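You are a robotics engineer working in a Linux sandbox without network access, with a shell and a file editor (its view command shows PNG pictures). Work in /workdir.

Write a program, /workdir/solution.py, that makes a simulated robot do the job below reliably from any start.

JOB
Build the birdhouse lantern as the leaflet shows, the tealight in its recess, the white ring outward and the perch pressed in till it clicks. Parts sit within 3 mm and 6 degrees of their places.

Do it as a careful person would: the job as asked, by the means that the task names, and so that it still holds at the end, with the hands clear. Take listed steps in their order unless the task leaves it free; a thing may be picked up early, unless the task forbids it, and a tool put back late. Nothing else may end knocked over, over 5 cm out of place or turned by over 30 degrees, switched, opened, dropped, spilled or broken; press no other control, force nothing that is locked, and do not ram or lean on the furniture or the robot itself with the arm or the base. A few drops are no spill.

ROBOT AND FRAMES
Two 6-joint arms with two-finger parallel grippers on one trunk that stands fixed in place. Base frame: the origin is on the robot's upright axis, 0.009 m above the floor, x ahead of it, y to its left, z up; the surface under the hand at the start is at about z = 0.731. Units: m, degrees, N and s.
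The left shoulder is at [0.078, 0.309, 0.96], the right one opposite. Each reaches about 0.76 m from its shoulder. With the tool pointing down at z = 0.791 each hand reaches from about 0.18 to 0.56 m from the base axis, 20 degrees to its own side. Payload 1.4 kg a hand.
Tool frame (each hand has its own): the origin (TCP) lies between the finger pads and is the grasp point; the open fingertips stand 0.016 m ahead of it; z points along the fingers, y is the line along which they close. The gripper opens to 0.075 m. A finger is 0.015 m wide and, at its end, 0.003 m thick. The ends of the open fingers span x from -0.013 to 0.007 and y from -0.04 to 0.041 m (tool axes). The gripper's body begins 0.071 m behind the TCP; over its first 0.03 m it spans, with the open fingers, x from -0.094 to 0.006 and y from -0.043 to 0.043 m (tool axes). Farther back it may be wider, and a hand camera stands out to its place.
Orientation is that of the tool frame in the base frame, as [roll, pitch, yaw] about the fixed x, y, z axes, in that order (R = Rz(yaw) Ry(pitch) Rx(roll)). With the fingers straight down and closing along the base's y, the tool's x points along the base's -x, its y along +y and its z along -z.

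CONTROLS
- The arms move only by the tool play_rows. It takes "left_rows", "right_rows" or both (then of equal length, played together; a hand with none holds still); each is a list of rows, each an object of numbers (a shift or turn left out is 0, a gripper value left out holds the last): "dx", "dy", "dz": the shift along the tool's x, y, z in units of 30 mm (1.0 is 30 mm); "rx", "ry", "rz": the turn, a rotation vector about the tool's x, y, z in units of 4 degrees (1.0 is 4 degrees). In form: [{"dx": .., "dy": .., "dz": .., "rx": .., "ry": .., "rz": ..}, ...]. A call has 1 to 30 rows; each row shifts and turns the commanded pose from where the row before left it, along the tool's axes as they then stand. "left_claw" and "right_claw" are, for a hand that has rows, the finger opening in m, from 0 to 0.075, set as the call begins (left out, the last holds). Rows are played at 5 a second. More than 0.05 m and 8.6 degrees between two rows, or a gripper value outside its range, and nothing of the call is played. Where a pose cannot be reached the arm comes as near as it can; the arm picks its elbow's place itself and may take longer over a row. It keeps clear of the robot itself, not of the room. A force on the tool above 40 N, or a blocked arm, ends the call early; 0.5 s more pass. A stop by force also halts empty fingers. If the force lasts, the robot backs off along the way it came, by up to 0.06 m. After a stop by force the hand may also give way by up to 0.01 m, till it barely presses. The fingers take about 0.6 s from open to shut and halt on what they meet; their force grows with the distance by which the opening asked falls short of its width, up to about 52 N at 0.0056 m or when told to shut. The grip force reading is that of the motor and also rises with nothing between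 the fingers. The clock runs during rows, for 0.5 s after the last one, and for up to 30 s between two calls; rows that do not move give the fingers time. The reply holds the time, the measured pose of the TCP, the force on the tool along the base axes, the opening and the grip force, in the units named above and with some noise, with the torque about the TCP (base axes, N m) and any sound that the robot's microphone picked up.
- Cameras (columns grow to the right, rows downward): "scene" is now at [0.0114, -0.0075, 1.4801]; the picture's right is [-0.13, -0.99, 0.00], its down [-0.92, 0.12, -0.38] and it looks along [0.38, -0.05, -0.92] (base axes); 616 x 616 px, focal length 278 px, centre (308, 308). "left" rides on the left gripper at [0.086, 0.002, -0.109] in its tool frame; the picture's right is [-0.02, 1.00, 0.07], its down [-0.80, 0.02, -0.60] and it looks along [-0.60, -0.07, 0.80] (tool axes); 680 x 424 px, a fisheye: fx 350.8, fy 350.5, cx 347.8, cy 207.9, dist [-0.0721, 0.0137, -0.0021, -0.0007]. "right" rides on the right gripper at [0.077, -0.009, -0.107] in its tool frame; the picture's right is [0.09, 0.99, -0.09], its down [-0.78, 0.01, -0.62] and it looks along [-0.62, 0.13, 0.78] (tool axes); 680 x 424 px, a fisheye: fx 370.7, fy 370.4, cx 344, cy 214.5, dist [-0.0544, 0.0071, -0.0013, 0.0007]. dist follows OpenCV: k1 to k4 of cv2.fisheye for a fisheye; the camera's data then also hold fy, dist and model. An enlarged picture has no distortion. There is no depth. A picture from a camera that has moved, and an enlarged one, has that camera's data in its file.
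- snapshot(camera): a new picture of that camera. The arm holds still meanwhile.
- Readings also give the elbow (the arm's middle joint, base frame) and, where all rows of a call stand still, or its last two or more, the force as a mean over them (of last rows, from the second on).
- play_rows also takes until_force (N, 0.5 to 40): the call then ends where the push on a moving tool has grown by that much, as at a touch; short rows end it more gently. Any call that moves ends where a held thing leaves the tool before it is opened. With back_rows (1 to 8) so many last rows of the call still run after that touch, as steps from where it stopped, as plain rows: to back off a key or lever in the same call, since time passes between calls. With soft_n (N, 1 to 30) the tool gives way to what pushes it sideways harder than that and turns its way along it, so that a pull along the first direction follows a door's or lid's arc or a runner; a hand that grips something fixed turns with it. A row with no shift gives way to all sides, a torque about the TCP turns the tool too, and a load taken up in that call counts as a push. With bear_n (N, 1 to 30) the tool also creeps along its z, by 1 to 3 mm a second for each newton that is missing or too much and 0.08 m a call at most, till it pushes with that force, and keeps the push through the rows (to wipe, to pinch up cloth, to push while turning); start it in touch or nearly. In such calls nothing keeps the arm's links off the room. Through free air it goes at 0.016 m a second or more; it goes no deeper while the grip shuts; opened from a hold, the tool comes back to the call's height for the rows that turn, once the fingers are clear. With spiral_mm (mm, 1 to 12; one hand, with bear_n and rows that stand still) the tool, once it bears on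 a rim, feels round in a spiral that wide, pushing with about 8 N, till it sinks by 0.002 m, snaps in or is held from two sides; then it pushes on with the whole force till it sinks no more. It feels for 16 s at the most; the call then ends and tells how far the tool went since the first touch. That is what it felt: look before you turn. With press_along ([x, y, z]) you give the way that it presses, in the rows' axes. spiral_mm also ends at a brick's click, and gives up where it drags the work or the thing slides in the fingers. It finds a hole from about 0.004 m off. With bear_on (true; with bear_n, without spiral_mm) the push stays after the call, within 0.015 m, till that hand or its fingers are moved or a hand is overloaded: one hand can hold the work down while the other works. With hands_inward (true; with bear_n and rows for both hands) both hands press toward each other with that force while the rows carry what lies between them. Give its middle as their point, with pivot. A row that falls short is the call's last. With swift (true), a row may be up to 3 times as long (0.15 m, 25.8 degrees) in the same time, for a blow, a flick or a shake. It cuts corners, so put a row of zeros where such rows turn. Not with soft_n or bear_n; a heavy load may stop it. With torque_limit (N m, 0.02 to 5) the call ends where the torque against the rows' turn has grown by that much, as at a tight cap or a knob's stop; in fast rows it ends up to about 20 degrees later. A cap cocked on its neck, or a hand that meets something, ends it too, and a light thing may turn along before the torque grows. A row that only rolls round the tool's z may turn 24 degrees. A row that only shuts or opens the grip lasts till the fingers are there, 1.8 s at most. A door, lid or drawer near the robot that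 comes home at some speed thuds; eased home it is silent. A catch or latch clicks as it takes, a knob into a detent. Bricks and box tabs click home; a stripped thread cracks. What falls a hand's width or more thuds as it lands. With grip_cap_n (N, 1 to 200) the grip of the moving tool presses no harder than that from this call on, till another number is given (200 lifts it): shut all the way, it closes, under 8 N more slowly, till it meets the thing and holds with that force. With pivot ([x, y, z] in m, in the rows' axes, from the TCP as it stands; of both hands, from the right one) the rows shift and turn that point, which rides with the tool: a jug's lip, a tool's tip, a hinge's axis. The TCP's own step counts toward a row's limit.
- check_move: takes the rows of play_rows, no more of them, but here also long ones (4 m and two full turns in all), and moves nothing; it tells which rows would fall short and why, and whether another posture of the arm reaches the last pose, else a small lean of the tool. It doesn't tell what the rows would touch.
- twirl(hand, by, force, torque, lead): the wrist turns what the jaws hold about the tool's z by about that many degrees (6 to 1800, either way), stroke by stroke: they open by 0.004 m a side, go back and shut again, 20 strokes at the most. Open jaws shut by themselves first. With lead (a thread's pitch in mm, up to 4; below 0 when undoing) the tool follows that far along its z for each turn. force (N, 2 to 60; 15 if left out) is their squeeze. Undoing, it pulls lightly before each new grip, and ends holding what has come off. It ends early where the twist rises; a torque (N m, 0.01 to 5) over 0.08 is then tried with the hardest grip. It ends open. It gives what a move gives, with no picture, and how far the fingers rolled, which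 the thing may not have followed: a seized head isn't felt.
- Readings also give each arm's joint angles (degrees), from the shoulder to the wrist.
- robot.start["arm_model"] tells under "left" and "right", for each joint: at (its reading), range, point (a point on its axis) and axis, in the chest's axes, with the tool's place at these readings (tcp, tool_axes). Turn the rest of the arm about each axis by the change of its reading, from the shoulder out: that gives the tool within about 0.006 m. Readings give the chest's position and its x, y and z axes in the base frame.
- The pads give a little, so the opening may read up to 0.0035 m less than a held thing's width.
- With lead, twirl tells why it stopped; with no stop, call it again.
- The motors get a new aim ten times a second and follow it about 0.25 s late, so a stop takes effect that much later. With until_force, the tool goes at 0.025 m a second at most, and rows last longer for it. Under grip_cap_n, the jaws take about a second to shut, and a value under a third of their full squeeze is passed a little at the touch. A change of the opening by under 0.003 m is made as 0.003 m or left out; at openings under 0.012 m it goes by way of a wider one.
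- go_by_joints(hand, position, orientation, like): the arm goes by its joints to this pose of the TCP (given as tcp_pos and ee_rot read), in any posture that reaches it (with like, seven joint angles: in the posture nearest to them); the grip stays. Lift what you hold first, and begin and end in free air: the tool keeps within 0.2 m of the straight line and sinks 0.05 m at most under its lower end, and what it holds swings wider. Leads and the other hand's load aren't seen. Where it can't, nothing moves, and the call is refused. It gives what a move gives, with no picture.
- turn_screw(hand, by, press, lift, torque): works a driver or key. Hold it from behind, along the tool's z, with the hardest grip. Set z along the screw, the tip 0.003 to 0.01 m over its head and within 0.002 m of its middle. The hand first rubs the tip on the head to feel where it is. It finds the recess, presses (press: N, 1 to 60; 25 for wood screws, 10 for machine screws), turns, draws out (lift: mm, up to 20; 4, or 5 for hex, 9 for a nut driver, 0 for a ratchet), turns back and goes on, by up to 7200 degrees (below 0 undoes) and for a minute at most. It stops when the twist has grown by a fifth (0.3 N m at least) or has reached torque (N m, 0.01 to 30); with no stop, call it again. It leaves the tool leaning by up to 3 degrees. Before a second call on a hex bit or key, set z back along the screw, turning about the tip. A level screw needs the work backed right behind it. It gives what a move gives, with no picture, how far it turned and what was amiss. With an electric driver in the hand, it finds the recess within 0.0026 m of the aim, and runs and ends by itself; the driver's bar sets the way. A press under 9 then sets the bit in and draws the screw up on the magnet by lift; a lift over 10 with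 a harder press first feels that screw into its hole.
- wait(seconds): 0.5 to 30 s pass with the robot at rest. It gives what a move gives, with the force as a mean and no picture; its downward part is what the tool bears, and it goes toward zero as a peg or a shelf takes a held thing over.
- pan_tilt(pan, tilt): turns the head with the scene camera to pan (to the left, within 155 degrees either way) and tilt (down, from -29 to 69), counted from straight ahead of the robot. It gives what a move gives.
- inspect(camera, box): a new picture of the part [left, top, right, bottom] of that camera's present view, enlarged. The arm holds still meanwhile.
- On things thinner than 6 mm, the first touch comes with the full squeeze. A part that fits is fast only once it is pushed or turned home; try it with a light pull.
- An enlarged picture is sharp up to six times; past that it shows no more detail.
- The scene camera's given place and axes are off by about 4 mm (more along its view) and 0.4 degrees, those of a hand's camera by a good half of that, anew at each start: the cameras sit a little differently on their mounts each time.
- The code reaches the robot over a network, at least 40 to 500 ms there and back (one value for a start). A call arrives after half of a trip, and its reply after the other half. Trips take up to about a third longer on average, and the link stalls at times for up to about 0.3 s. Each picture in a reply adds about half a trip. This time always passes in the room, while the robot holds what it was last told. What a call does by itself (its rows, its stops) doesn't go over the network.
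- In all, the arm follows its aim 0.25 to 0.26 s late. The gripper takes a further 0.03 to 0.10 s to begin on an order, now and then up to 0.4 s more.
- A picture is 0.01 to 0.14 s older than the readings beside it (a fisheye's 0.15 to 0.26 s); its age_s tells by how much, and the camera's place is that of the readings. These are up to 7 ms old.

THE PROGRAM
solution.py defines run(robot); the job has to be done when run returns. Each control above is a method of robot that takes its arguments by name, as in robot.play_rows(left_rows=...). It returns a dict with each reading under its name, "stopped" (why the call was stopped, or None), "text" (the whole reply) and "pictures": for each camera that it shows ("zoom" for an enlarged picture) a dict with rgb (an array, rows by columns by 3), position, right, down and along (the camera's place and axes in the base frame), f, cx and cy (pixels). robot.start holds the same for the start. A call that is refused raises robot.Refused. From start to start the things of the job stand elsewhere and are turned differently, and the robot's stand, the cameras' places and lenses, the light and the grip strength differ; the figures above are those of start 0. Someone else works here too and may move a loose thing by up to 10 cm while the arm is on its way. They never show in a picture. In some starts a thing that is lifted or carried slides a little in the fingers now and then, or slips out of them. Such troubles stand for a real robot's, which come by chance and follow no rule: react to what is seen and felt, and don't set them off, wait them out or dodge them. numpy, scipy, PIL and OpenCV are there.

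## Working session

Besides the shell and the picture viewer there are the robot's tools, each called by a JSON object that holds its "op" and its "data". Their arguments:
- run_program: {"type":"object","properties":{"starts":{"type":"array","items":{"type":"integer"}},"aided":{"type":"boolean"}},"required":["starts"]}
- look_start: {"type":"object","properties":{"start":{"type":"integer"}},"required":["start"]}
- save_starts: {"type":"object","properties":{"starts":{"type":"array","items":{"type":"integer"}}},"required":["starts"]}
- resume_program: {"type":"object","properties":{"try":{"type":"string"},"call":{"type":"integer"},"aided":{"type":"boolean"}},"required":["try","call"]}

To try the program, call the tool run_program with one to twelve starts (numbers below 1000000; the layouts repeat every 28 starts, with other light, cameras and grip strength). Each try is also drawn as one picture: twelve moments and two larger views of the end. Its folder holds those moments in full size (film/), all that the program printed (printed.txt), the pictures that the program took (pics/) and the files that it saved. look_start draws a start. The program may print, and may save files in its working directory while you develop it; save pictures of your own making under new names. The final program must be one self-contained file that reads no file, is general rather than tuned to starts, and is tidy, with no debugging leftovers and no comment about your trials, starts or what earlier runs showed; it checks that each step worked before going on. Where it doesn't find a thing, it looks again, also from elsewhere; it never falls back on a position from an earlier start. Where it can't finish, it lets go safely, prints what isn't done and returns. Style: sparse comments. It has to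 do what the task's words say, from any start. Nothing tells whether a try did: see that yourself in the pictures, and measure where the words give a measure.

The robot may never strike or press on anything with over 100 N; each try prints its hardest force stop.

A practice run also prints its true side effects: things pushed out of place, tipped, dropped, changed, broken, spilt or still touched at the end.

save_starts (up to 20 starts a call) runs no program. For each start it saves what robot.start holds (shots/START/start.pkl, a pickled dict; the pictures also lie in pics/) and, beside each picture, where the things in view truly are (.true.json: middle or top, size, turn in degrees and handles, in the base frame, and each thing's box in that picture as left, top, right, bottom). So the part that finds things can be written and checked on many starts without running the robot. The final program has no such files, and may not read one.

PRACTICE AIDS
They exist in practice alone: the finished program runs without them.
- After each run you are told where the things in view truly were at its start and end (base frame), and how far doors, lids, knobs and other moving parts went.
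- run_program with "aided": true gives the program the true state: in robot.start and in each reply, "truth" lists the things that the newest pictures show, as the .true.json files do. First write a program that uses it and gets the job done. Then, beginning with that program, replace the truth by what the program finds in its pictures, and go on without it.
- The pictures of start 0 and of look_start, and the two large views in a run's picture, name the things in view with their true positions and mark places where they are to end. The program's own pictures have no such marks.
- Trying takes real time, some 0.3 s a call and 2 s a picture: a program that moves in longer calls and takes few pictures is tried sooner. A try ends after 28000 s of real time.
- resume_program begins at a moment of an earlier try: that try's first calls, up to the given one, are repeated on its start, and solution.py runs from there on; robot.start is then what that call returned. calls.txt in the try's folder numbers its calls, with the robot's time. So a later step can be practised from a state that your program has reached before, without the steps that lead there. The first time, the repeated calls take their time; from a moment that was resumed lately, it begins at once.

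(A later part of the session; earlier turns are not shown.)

```bash
cd /workdir && sed -n 330,640p src/i_job.py
```

```text
    def aim_for(self, seat):
        """Sets a wall's seat between the grooves as the posts truly stand."""
        if seat.kind in WALLS:
            posts = [part for part in self.house() if part.kind == "post"]
            grooves = np.concatenate([post.place([(0.008, 0, 0.08), (0, 0.008, 0.08)]) for post in posts])
            a, b = (grooves[norm(grooves - tip).argmin()] for tip in apply(seat.T, tips_of(seat)))
            seat.put(upright((a + b) / 2 - Z * depth_of(seat), np.arctan2(*(b - a)[1::-1])))

    def watch(self, arm, seat, touching=False):
        """Looks at the house and the held part. Gives how far the part's tips are from their places.

        The perch is mostly hidden at its hole, so it counts as firm in the hand.
        """
        part, firm = arm.load, seat.kind == "perch"
        seen = self.site.look([*self.house(), part], self.site.arms, not touching, [] if firm else [part], touching)
        self.aim_for(seat)
        misses = apply(part.T, tips_of(part)) - apply(seat.T, tips_of(part))
        self.site.reckon()
        if max(seen.pop(part, 0), firm) < SEEN:
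            self.miss(part, f"the {part.kind} is not to be seen in the hand")
        if max(seen.values(), default=0) < SEEN:
            raise Trouble("the house is not where it was")
        if not alike(inverse(part.seat), self.hold, 0.013):
            raise Surprise(f"the {part.kind} has slid in the hand")
        return misses

    def peck(self, arm, seat):
        """Lines the held part up with its place and sets it a little way in, again and again till it goes.

        Small misses correct the aim. Large ones come from sliding off after the touch, so they hardly count.
        """
        part, depth, way = arm.load, depth_of(seat), way_out(seat)
        across = 2 * np.array([np.cross(Z, way), Z]) if part.kind == "perch" else seat.T[:3, :2].T
        dip, drift = min(0.007, 0.8 * depth), np.zeros(3)
        for offset in PECKS:
            aside, tips = offset @ across - drift, apply(part.seat, tips_of(part))
            arm.steer(tool_for(part, seat, depth + 0.005), tips)
            self.watch(arm, seat)
            arm.steer(shifted(tool_for(part, seat, depth + 0.0015), aside), tips, 0.0003, 6)
            inside = shifted(tool_for(part, seat, depth - dip), aside)
            for _ in range(2):
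                if met := arm.move(inside, 0.0012, until_force=7)["stopped"]:
                    arm.ease(*unit(across))
                    arm.move(shifted(arm.T, -way * 0.002), 0.001)
                misses = self.watch(arm, seat, True)
                sunk = depth - (misses @ way).max()
                if sunk > 0.4 * dip:
                    return
                slip = np.cross(way, np.cross(misses.mean(0), way))
                drift = 0.8 * drift + 0.5 * slip * np.exp(-(norm(slip) / 0.0022) ** 2)
                if met or sunk < 0.001:
                    break
                inside = shifted(arm.T, way * (sunk - dip))
            arm.move(shifted(arm.T, way * 0.005), 0.003)
        raise Trouble(f"the {part.kind} does not go in")

    def lower(self, arm, seat, slide):
        """Takes the part down into its place in stages, easing it sideways where it binds."""
        part, depth = arm.load, depth_of(seat)
        self.make_way(arm, entry_of(seat), [tool_for(part, seat, height) for height in (0, depth + HOVER)])
        self.travel(arm, tool_for(part, seat, depth + HOVER))
        self.watch(arm, seat)
        self.peck(arm, seat)
        for height in np.arange(depth - 0.02, slide + 0.008, -0.022):
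            arm.ease(seat.T[:3, 1])
            arm.move(tool_for(part, seat, height), 0.005, until_force=9)
        for _ in range(5):
            arm.move(tool_for(part, seat, slide - 0.0005), 0.003, until_force=9)
            if self.watch(arm, seat, True)[:, 2].max() < slide + 0.0025:
                return
            arm.ease(seat.T[:3, 0], seat.T[:3, 1])
        raise Trouble(f"the {part.kind} sticks")

    def centre_roof(self, arm):
        """Nothing guides the roof along its ridge, so the open hand round it or the bird slides it to the middle.

        The scene camera tells the roof's direction well, and the height at which it rests gives its distance.
        """
        (roof,), opening = self.site.all_of("roof"), arm.opening
        for _ in range(8):
            self.site.look(self.house(), [], True, [roof])
            ridge, sight = self.floor.T[:3, 1], roof.middle - self.site.head.origin
            roof.put(shifted(roof.T, sight * (roof.home[2, 3] - roof.seat[2, 3]) / sight[2]))
            off = (roof.origin - self.floor.origin) @ ridge
            if not 0.0011 < abs(off) < 0.012:
                break
            arm.grip(0)
            arm.steer(shifted(arm.T, -off * ridge), within=0.0003)
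            arm.grip(opening)

    def back_up(self, arm, seat):
        """Sets the arm's shut fingers against the gable wall, right behind the perch. Gives their place on it."""
        (wall,), way = self.site.all_of("gable wall"), way_out(seat)
        cost, T = self.planner.backing(arm, seat, [*self.site.things, arm.other])
        if not np.isfinite(cost):
            raise Trouble("the house can't be held from behind")
        back = Body(inverse(wall.T) @ T, wall)
        arm.grip(0)
        self.travel(arm, shifted(back.T, -way * HOVER))
        self.watch(arm.other, seat)
        arm.steer(shifted(back.T, -way * 0.0015))
        return back

    def squeeze(self, arm, seat, back):
        """Lets both hands push harder and harder along the perch's line. Tells whether it clicked."""
        arms, ways = (arm, arm.other), np.outer((-1, 1), way_out(seat))
        for step in range(30):
            if step % 3 == 2:
                self.watch(arm, seat, True)
            errors = np.array([gap(arm.T, tool_for(arm.load, seat, 0)), gap(arm.other.T, back.T)])
            errors[:, :3] -= ways * (errors[:, :3] * ways).sum() / 2
            reply = arm.play(*([nudged(a.aim, 0.7 * error + lead_for(a.hand, a.read, 1.8 * way))]
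                               for a, error, way in zip(arms, errors, ways)))
            if "click" in reply["text"] or "snap" in reply["text"]:
                return True
            if reply["stopped"] or (arm.force - arm.other.force) @ ways[1] > 2 * MOST_PUSH:
                break
        return False

    def press(self, arm, seat):
        """Pushes the perch home while the other hand backs the house."""
        part, depth, way = arm.load, depth_of(seat), way_out(seat)
        shown = shifted(tool_for(part, seat, depth + HOVER), Z * SHOWN)
        self.make_way(arm, (shown @ part.seat)[:3, 3], [shown])
        self.travel(arm, shown)
        self.check_hold(arm, self.house())
        self.travel(arm, tool_for(part, seat, depth + HOVER))
        back = self.back_up(arm.other, seat)
        try:
            self.peck(arm, seat)
            clicked = self.squeeze(arm, seat, back)
        finally:
            arm.play(*(nudged(a.aim, np.linspace(0.1, 1, 10)[:, None] * gap(a.aim, a.read)) for a in (arm, arm.other)))
            arm.other.move(shifted(arm.other.T, -way * HOVER))
        if not clicked:
            raise Trouble("the perch did not click")

    def draw_back(self, arm, seat):
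        """Takes a held part that is at its place out of it again."""
        if arm.load:
            way, step = way_out(seat), gap(arm.load.T, drawn_out(seat, depth_of(seat) + HOVER))[:3]
            if step @ way > 0 and norm(np.cross(step, way)) < 0.02:
                arm.move(shifted(arm.T, way * (step @ way)), 0.006)

    def put_in(self, arm, seat, slide):
        part = arm.load
        try:
            if part.kind == "perch":
                self.press(arm, seat)
            else:
                self.lower(arm, seat, slide)
        except Trouble:
            self.draw_back(arm, seat)
            raise
        part.lodge(seat.parent, seat.seat, seat.seat)
        arm.grip(arm.opening + SPARE - 0.003)
        if part.kind in ("roof", "bird"):
            self.centre_roof(arm)
        arm.move(backed(arm.T, 0.035))
        for again in (False, True):
            if again:
                part.seat = seat.seat
                self.make_way(arm.other, part.middle, [])
            seen = self.site.look(self.house(), self.site.arms, again, [part])
            if part.kind == "perch" or seen.get(part, 0) > SEEN and all(map(sits_in, part.chain[:-1])):
                return
        self.miss(part, f"the {part.kind} did not stay in its place")

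    # ---- searching

    def surveys(self, first):
        """The given survey, then those that the hands' cameras make from above the bench."""
        yield first
        for arm in [arm for arm in self.site.arms if not arm.load]:
            for swing in (20, -15, -50):
                with contextlib.suppress(Trouble):
                    self.travel(arm, tool_at(arm.hand, np.array([swing * SIDE[arm.hand], 22, -8, -14, 0, 0]) * DEG))
                    yield from self.site.glance(arm)
            self.park()

    def hunt(self, part, scene):
        """Searches for a lost part, first in the scene camera's survey. Each search in a row is more thorough."""
        enough = LIKELY + 0.12 * self.hunts[part]
        self.hunts[part] += 1
        found, traces = [(FOUND, None)], Traces(self.site, scene, part.kind) if part.haunts else None
        for survey in self.surveys(scene):
            survey.traces = traces
            for batch in survey.sightings(part):
                found = best_first(found + batch)
                if found[0][0] > enough:
                    return found[0][1]
        return found[0][1]

    def review(self):
        """Backs off and finds out how things stand."""
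        for arm in self.site.arms:
            if not arm.load and arm.squeezing and arm.opening > 0.001:
                arm.grip(arm.opening + 0.012)
        self.park()
        scene = self.site.recheck()
        for part in [part for part in self.site.parts if part.lost]:
            if (self.hunts[part] < 2 or part.kind == self.undone()[0]) and (match := self.hunt(part, scene)):
                part.lodge(match.parent, match.seat)
                part.askew, part.signs = match.askew, match.signs
                scene.blockers.append(part)

    # ---- the course of the work

    def step(self, kind):
        """Does the next thing that gets a part of this kind nearer to its place."""
        for arm in self.site.arms:
            if arm.load and arm.load.kind != kind and not (arm.load.kind == "roof" and self.shelve(arm.load)):
                self.lay_aside(arm)
                raise Trouble(f"the {kind} has to go in first")
        if all(part.lost for part in self.loose(kind)):
            raise Trouble(f"the {kind} is not to be found")
        rack = next((part.parent for part in self.loose(kind) if part.parent and not part.held), None)
        burden = functools.partial(self.planner.burden, rack, kind)
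        movable = {self.floor, *self.loose("roof")} if kind in WALLS else set()
        if rack and self.rearrange(rack, burden, 18 if self.drags[rack] else 8, movable):
            return
        if kind in WALLS[1:] and not self.front:
            if self.rearrange(self.floor, lambda limit: min(self.rehearse(front, limit) for front in (1, -1)), 24):
                return
            self.front = min((1, -1), key=self.rehearse)
        plan = self.next_plan(kind)
        if self.bring_nearer(plan):
            return
        if not np.isfinite(plan.cost) or plan.part.held and self.hunts[plan.part] > 2:
            if plan.part.held:
                self.lay_aside(plan.part.parent)
            elif not plan.part.parent:
                plan.part.lose()
            raise Trouble(f"there is no way to take the {kind} to its place")
        self.carry_out(plan)

    def carry_out(self, plan):
        try:
            arm = self.fetch(plan)
            if self.floor in plan.seat.chain:
                self.put_in(arm, plan.seat, plan.slide)
                self.planner.flops.clear()
            else:
                self.set_down(arm, plan.seat)
        except Trouble as trouble:
            if not isinstance(trouble, Surprise):
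                self.planner.flops.append(self.hold)
            raise

    def undone(self):
        return [kind for kind in self.order if not self.floor or self.loose(kind)]

    def prepare(self):
        """The two high walls are one step. One that is hard to reach goes first, while the other can still move the rack."""
        self.park()
        self.site.find_kit()
        self.floor = self.site.parts[0]
        self.order[3:5] = sorted(ORDER[3:5], key=lambda kind: -max(self.planner.strain(*self.site.all_of(kind)), 16))
        for arm in self.site.arms:
            self.site.calibrate(arm)

    def build(self):
        setbacks, sure = collections.Counter(), not any(part.lost for part in self.site.parts)
        while self.undone() or not sure:
            try:
                if sure:
                    self.step(self.undone()[0])
                    sure = bool(self.undone())
                else:
                    self.review()
                    sure = True
            except self.mishaps as mishap:
                print("Setback:", mishap)
                setbacks[str(mishap)] += 1
                if setbacks[str(mishap)] > MOST_REPEATS or setbacks.total() > MOST_SETBACKS:
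                    raise
                sure = isinstance(mishap, Surprise)

    def tidy(self):
        """Puts back the racks that had to be emptied away from their places."""
        for rack in [thing for thing in self.drags if thing.kind.endswith("rack")]:
            while self.planner.astray(rack):
                if self.drags[rack] > MOST_DRAGS + 2 or not self.put_back(rack):
                    raise Trouble(f"the {rack.kind} can't be put back")
                self.build()

    def stand_down(self):
        """Empties the hands and takes them clear of the bench."""
        for arm in self.site.arms:
            with contextlib.suppress(*self.mishaps):
                if arm.load:
                    self.lay_aside(arm)
                elif arm.squeezing:
                    arm.grip(arm.opening + 0.012)
        with contextlib.suppress(*self.mishaps):
            self.park()


def run(robot):
    job = Job(robot)
    try:
        job.prepare()
        job.build()
        job.tidy()
    except job.mishaps as mishap:
        print("Giving up:", mishap)
    finally:
        job.stand_down()
    print("Not in place: " + ", ".join(job.undone()) if job.undone() else "The lantern is built.")
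```

```bash
cd /workdir && sed -n 1,320p src/h_plan.py
```

```text
# ---------------------------------------------------------------- grasps

def around(a, b, step):
    return [a * np.cos(t) + b * np.sin(t) for t in np.arange(0, 360, step) * DEG]


def mirrored(*holds):
    return [((side * x, side * y, z), *rest) for (x, y, z), *rest in holds for side in ((1, -1) if x or y else (1,))]


def edgewise(x, width, heights):
    return (X, -X), mirrored(*(((x, 0, z), width, 1, 12) for z in heights))


# closing axes, and for each: the point of contact, the width there, how far the fingertips pass it (mm), and a cost
GABLE_FACES = ((Y, -Y), mirrored(((0, 0, 106), 4, 10, 0), ((0, 0, 12), 4, 10, 0.5), ((16, 0, 98), 4, 9, 0.3),
                                 ((31, 0, 91), 4, 9, 0.8), ((32, 0, 60), 4, 9, 0.5), ((32, 0, 20), 4, 9, 0.7)))
HOLDS = {
    "tealight": [(around(X, Y, 15), [((0, 0, 13), 38, 5, 0), ((0, 0, 15.5), 38, 5, 0.1), ((0, 0, 18), 38, 5, 0.3)])],
    "post": [(around(X, Y, 90), [((0, 0, 70), 20, 10, 0), ((0, 0, 56), 20, 6, 0.2), ((0, 0, 38), 20, 6, 0.5),
                                 ((0, 0, 12), 20, 6, 0.5)])],
    "low wall": [((Y, -Y), mirrored(((0, 0, 70), 4, 9, 0), ((0, 0, 11), 4, 10, 0.5), ((14, 0, 72), 4, 8, 0.3),
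                                    ((25, 0, 72), 4, 8, 0.8), ((26, 0, 40), 4, 8, 0.5), ((25, 0, 12), 4, 8, 0.7))),
                 edgewise(25.3, 21.8, (50, 54))],
    "gable wall": [GABLE_FACES, edgewise(29.2, 29.6, (70, 74))],
    "entrance wall": [GABLE_FACES, edgewise(28, 32, (70, 74))],
    "perch": [((Y, -Y), [((-32, 0, 0), 15, 5, 0)])],
    "roof": [((X, -X), mirrored(((0, 0, 69), 16, 8, 0), ((0, 38, 69), 16, 8, 2.5))),
             *((unit([(0.7 * side, 0, 1), (-0.7 * side, 0, -1)]), [((66 * side, 0, 9.7), 4.6, 8, 7)]) for side in (1, -1))],
    "bird": [((Y, -Y), [((3, 0, 29), 13, 8, 0), ((11, 0, 40), 13, 7, 0.5), ((-19, 0, 29), 13, 7, 0.8)]),
             *((unit([axis, np.negative(axis)]), [(contact, width, 9, cost), (contact, width, 4.5, cost + 2)])
               for axis, contact, width, cost in (((0.4, 0, 1), (-16, 0, 27), 15, 3), ((1, 0, -1.2), (5.4, 0, 27.6), 22, 2),
                                                  (X, (0, 0, 6.5), 13, 3)))],
}
SPARE, STANDOFF, HOVER, SHOWN, LIFT, MOST_RAISE = 0.016, 0.045, 0.022, 0.1, 0.025, 0.0032
# how deep each part goes into its place (mm), and how far it may slide home by itself (m)
DEPTHS = {"tealight": 5.5, "post": 11, "perch": 7, "roof": 14, "bird": 10.4} | dict.fromkeys(WALLS, 80)
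SLIDES = {"tealight": (0.0015, 0.003), "roof": (0.002,), "bird": (0.001,)} | dict.fromkeys(WALLS, (0, 0.01, 0.02, 0.03))


class Grasps:
    """The ways to hold a part: tool poses in its frame, with their points of contact, widths and costs.

    The last one is the present grasp of a part that is held. Those like the flops, which failed, are shunned.
    """

    def __init__(self, part, flops=()):
        turns, points = zip(*((np.column_stack([np.cross(y, z), y, z]), point) for axes, points in HOLDS[part.kind]
                              for y in axes for z in [np.eye(3)[abs(y).argmin()]] for point in points))
        turns = (np.array(turns)[:, None] @ turn(np.arange(0, 360, 10)[:, None] * DEG * Y)).reshape(-1, 3, 3)
        contacts, widths, reach, costs = (np.repeat(np.array(column, float), 36, 0) for column in zip(*points))
        contacts, widths = contacts * part.scale / 1000, widths * part.scale / 1000
        T = pose(contacts + turns[..., 2] * (reach[:, None] / 1000 - FINGERTIP) + turns[..., 0] * 0.002, turns)
        openings = widths + np.where((part.kind in WALLS) & (widths > 0.01), 0.009, SPARE)
        middles, radii = hand_balls(openings)
        gaps = (part.at(np.eye(4)).distance(apply(T, middles)) - radii).min(1)
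        k = np.flatnonzero(gaps > np.where(costs >= 2, 0.001, 0.003))
        k = np.r_[k, k[-1]]
        self.T, self.contacts, self.widths, self.openings, self.costs = T[k], contacts[k], widths[k], openings[k], costs[k]
        if part.held:
            self.T[-1], self.openings[-1] = inverse(part.seat), part.parent.opening + SPARE
            self.contacts[-1] = apply(self.T[-1], Z * 0.008)
        self.shunned = np.zeros(len(k))
        for flop in flops:
            self.shunned += 1.5 * np.exp(-norm(gap(self.T, flop) / np.repeat([0.012, 25 * DEG], 3)) ** 2)

    def skewed(self, part, k, yaw, lean):
        """Tool poses and openings for grasps that turn the part about their contacts and lean it about its foot."""
        T = skewed(part.T @ pose(R=turn(X * lean)) @ self.T[k], apply(part.T, self.contacts[k]), yaw)
        return T, np.minimum(self.openings[k] + 0.057 * abs(yaw) + 2 * abs(lean) * self.contacts[k, 2], WIDE_OPEN)

    def clashes(self, first, second):
        """The cost of two hands on the part at once, for each pair of these grasps."""
        i, j = np.meshgrid(first, second, indexing="ij")
        across = inverse(self.T[first])[:, None] @ self.T[second]
        cost = np.where((across[..., 2, 2] < 0.3) & (norm(self.contacts[i] - self.contacts[j]) > 0.018), 0.0, np.inf)
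        for T, own, other in ((across, i, j), (inverse(across), j, i)):
            k = np.isfinite(cost)
            middles, radii = hand_balls(self.openings[other[k]])
            points, half = apply(T[k], middles), self.openings[own[k], None, None] * Y / 2
            gaps = [part.distance(points - side * half, 0.06) for part, side in zip(hand_parts(0), (1, -1, 0))]
            cost[k] += shortfall((np.min(gaps, 0) - radii).min(1), 0.004, 0.016)
        return cost

    def chains(self, first, last, changes, limit):
        """Promising sequences of grasps with their costs, given the costs of starting and of ending with each."""
        if not changes:
            return [((first + last).min(), [(first + last).argmin()])]
        if first.min() + last.min() >= limit:
            return []
        a, b = (cheapest(costs, 60 // changes ** 2) for costs in (first, last + self.costs))
        if changes == 1:
            stages, cost = (a, b), first[a, None] + self.clashes(a, b)
        else:
            m = np.arange(0, len(self.T) - 1, 2)
            stages, between = (a, m, b), (self.costs + self.shunned)[m]
            cost = (first[a, None] + self.clashes(a, m) + between)[..., None] + self.clashes(m, b)
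        cost = cost + (last + self.costs)[b]
        order = np.argsort(cost, axis=None)[np.arange(1, 30) ** 2 // 3 % cost.size]
        return [(cost.flat[k], [stage[i] for stage, i in zip(stages, np.unravel_index(k, cost.shape))]) for k in order]


@functools.cache
def plain_grasps(kind, scale):
    return Grasps(Part(kind, np.eye(4), scale))


def cheapest(costs, count):
    return np.argsort(costs)[:min(np.isfinite(costs).sum(), count)]


def alike(A, B, within):
    """Whether two poses agree that closely, with a degree counting as a millimetre."""
    return norm(gap(A, B).reshape(2, 3) * [[1], [0.001 / DEG]]).max() < within


def backed(T, distance):
    """The tool drawn back from T along its fingers and upward."""
    return shifted(T, unit(Z - 1.5 * T[..., :3, 2]) * distance)


def shortfall(value, least, enough):
    """A cost that rises from 0 to 1 as the value falls from enough to least, and is endless below that."""
    return np.where(value < least, np.inf, np.clip((enough - value) / (enough - least), 0, 1) ** 2)


def posture_cost(hand, T):
    room = joint_room(hand, T)
    cost, k = 1.5 * shortfall(room, 3 * DEG, 20 * DEG) + 3 * shortfall(room, 3 * DEG, 10 * DEG), room > 0
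    cost[k] += shortfall(own_room(hand, T[k]), 0.004, 0.03)
    return cost


def way_out(seat):
    return -seat.T[:3, 0] if seat.kind == "perch" else Z


def drawn_out(seat, distance):
    """The pose of a part that is this far short of its seat."""
    return shifted(seat.T, way_out(seat) * distance)


def depth_of(part):
    return DEPTHS[part.kind] * part.scale / 1000


def entry_of(seat):
    """The point where a part passes into its place."""
    return drawn_out(seat, depth_of(seat) + 0.005)[:3, 3]


def tool_for(part, seat, distance):
    """The pose of the tool that holds the part this far short of its seat."""
    return drawn_out(seat, distance) @ inverse(part.seat)


def skewed(T, centre, angle):
    return pose(centre, turn(Z * angle)) @ shifted(T, -centre)


def swept(hand, T, shift, sag=0.0):
    """The tool T with its fingertips shifted over the bench. It turns as the arm swings and steepens as it comes nearer."""
    tip = apply(T, Z * FINGERTIP)
    a, b = ((point - arm_base(hand)) * (1, 1, 0) for point in (tip, tip + shift))
    R = turn(np.cross(unit(a), unit(b))) @ turn(np.cross(Z, unit(a)) * (4 * (norm(a) - norm(b)) - sag)[..., None])
    return pose(tip + shift, R) @ shifted(T, -tip)


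def slide_way(A, B):
    """Poses of a thing that slides over the bench from A to B."""
    return nudged(A, np.linspace(0, 1, 5)[:, None] * gap(A, B) * (1, 1, 0, 0, 0, 1))


def attitudes(heading, dip, roll):
    return Rotation.from_euler("ZYZ", np.c_[heading, 90 + dip, roll], degrees=True).as_matrix()


# ---------------------------------------------------------------- plans and routes

HANDOVER_COST, RELAY_COST, DRAG_COST, SHOVE_COST, ASTRAY_COST, STUCK_COST = 3.5, 2.5, 2.5, 3, 8, 40
RELAYED = ("tealight", "perch", "roof")
# the moves from its first place that are tried for a thing: lengths (mm), steps between their directions, and turns (degrees)
SHOVES = {"post rack": ((20, 40), 30, (9,)), "wall rack": ((20, 40, 90), 30, (10, 21, 45)), "floor": ((40, 80), 45, (22,))}
MOST_RACK_SHIFT, MOST_RACK_TURN = 0.044, 26 * DEG


@dataclasses.dataclass
class Plan:
    """How a part gets to a seat: the arm that picks it up, the grasps in turn, and where it changes hands."""

    cost: float
    part: Part
    grasps: Grasps = None
    arm: Arm = None
    holds: tuple = ()
    meetings: tuple = ()
    skew: tuple = (0, 0)
    seat: Part = None
    slide: float = 0.0
    placing: float = 0.0


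class Planner:
    def __init__(self, site):
        self.site, self.flops, self.goals, self.snags = site, [], [], collections.Counter()

    def gaps(self, arm, T, opening, things):
        """The free space around each ball of the arm with its tool at T, and the balls' radii."""
        (middles, radii), (limbs, girths) = hand_balls(opening), limb_balls(arm.hand, T)
        points, radii = np.concatenate([apply(T, middles), limbs[:, 3:]], 1), np.r_[radii, girths[3:]]
        return self.distance(points, things) - radii, radii

    def distance(self, points, things):
        found = points[..., 2] - self.site.level
        for thing in (*things, *self.site.clutter):
            found = np.minimum(found, thing.distance(points))
        return found

    def cost(self, arm, stations, opening, things):
        """The cost of each way of taking the tool through the stations: endless if out of reach or blocked."""
        cost = np.max([posture_cost(arm.hand, T) for T in stations], 0)
        crowding, opening = np.zeros(len(cost)), np.broadcast_to(opening, len(cost))
        for T in stations:
            k = np.flatnonzero(np.isfinite(cost + crowding))
            if len(k):
                gaps, radii = self.gaps(arm, T[k], opening[k], things)
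                crowding[k] = np.maximum(crowding[k], 0.7 * shortfall(gaps[:, radii < 0.005].min(1), 0.0003, 0.004)
                                         + 2.5 * shortfall(gaps[:, radii > 0.005].min(1), 0.004, 0.03))
        return cost + crowding

    def floored(self, T):
        """The tool at T, raised a little if its fingertips would meet the bench."""
        height = apply(T, FINGERTIPS)[..., 2].min(-1) - self.site.level
        return shifted(T, np.clip(0.0014 - height, 0, MOST_RAISE)[..., None] * Z)

    def approach(self, T):
        """The stations of a tool that picks something up at T, or sets it down there."""
        return [self.floored(T), backed(T, 0.02), backed(T, STANDOFF), shifted(T, Z * LIFT)]

    def skews(self, part):
        """The turns and leans that the shutting fingers may give a part, with their costs. A rack turns along."""
        most, rate = {"tealight": (0, 0), "bird": (20, 0.6), "post": (15, 0.3)}.get(part.kind, (30, 0.3))
        yaws, leans = np.arange(-most, most + 1, 5) * DEG, [0]
        if part.home is not None:
            yaws = [0]
        elif part.parent:
            turned = gap(self.site.first_places[part.parent].T, part.parent.T)[5]
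            yaws = yaws[(yaws == 0) | (abs(turned + yaws) < MOST_RACK_TURN)]
            if part.kind in WALLS:
                leans += [side * SLOT_PLAY - part.T[2, 1] for side in (1, -1)]
        return sorted((abs(yaw) / DEG * rate + 8 * abs(lean), (yaw, lean)) for yaw in yaws for lean in leans)

    def picks(self, arm, part, grasps):
        """For each grasp, the cost of picking the part up with it, and the skew that brings it into reach."""
        costs, skews = np.full(len(grasps.T), np.inf), np.zeros((len(grasps.T), 2))
        if part.held:
            costs[-1] = 0 if part.parent is arm else np.inf
            return costs, skews
        for extra, skew in self.skews(part):
            k = np.flatnonzero((costs > extra) & (extra < costs.min() + 4))
            T, openings = grasps.skewed(part, k, *skew)
            cost = extra + self.cost(arm, self.approach(T), openings, self.site.standing)
            better = cost < costs[k]
            costs[k[better]], skews[k[better]] = cost[better], skew
        return costs + grasps.costs + grasps.shunned, skews

    def places(self, arm, seats, grasps, things):
        """For each grasp, the cost of putting the part in the best of the seats, that seat, and how far it slides."""
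        ways, perch = list(itertools.product(seats, SLIDES.get(seats[0].kind, (0,)))), seats[0].kind == "perch"
        costs = np.full((len(ways), len(grasps.T)), np.inf)
        for cost, (seat, slide) in zip(costs, ways):
            k = np.flatnonzero(costs.min(0) > 60 * slide + 0.3)
            T, above = (drawn_out(seat, d) @ grasps.T[k] for d in (slide, depth_of(seat) + HOVER))
            sight = unit(apply(T, arm.lens.seat[:3, 3]) - seat.origin)
            stations = [T, above, backed(T, 0.035)] + [shifted(above, Z * SHOWN)] * perch
            cost[k] = (self.cost(arm, stations, grasps.openings[k] - 0.004, things) + 60 * slide + 0.6 * (1 + T[:, 2, 2])
                       + (1.5 * (sight @ way_out(seat) < 0.3) if perch else shortfall(norm(sight[:, :2]), -0.1, 0.35)))
        if perch and np.isfinite(costs.min()):
            way, k = np.unravel_index(costs.argmin(), costs.shape)
            costs += self.backing(arm.other, seats[0], [*things, arm.at(ways[way][0].T @ grasps.T[k])])[0]
        return costs.min(0) + grasps.shunned, [ways[k] for k in costs.argmin(0)]

    def touches(self, arm, R, points, way, things):
        """Poses that set the shut fingertips on the points in these attitudes to push that way, with their costs."""
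        tips = apply(pose(R=R), FINGERTIPS)
        T = pose(points - tips[np.arange(len(R)), (tips @ way).argmax(1)], R)
        stations = [shifted(T, -way * d) for d in (0.004, HOVER)]
        return self.cost(arm, stations, 0, things) + 0.7 * shortfall(R[:, :, 2] @ way, 0.1, 1) ** 0.5, T

    def backing(self, arm, seat, things):
        """The cost and the pose of setting the shut fingers against the house right behind the perch."""
        R = attitudes(*grid(range(0, 360, 10), range(5, 81, 10), range(0, 360, 20)).T)
        costs, T = self.touches(arm, R[R[:, :, 2] @ way_out(seat) > 0.1], seat.place((0.088, 0, 0)), way_out(seat), things)
        return costs.min(), T[costs.argmin()]

    def handover(self, giver, grasps, first, second):
        """The cost of handing the part from one grasp to the other, and the giving tool's pose for it."""
        taker, across = giver.other, inverse(grasps.T[first]) @ grasps.T[second]
        T = meeting_poses(giver.hand)
        cost = posture_cost(giver.hand, T) + posture_cost(taker.hand, T @ across)
        cost[apply(T @ across, -WRIST_TO_TCP)[:, 1] * SIDE[taker.hand] < 0.07] = np.inf
        T = T[cheapest(cost, 12)]
        cost = sum(self.cost(arm, [tool, tool @ pose(-Z * STANDOFF)], grasps.openings[k], self.site.standing)
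                   for arm, tool, k in ((giver, T, first), (taker, T @ across, second)))
        return (cost.min(), T[cost.argmin()]) if len(T) else (np.inf, None)

    def roomy(self, part, poses):
        """For each pose, whether the part would lie over the bench and clear of all else."""
        points = apply(poses, part.shape.bulk * part.scale)
        free = self.site.on_bench(points[:, ::5]).all(1)
        for thing in self.site.things + self.site.clutter:
            if thing is not part:
                free[free] = thing.distance(points[free]).min(1) > 0.013
        return free

    def relay(self, part, grasps, picks, places):
        """The plan to set the part down where it can best be taken anew, with the cost of its whole way."""
        things, rest = [t for t in self.site.things if t is not part], resting(part.kind, part.scale)[0]
```

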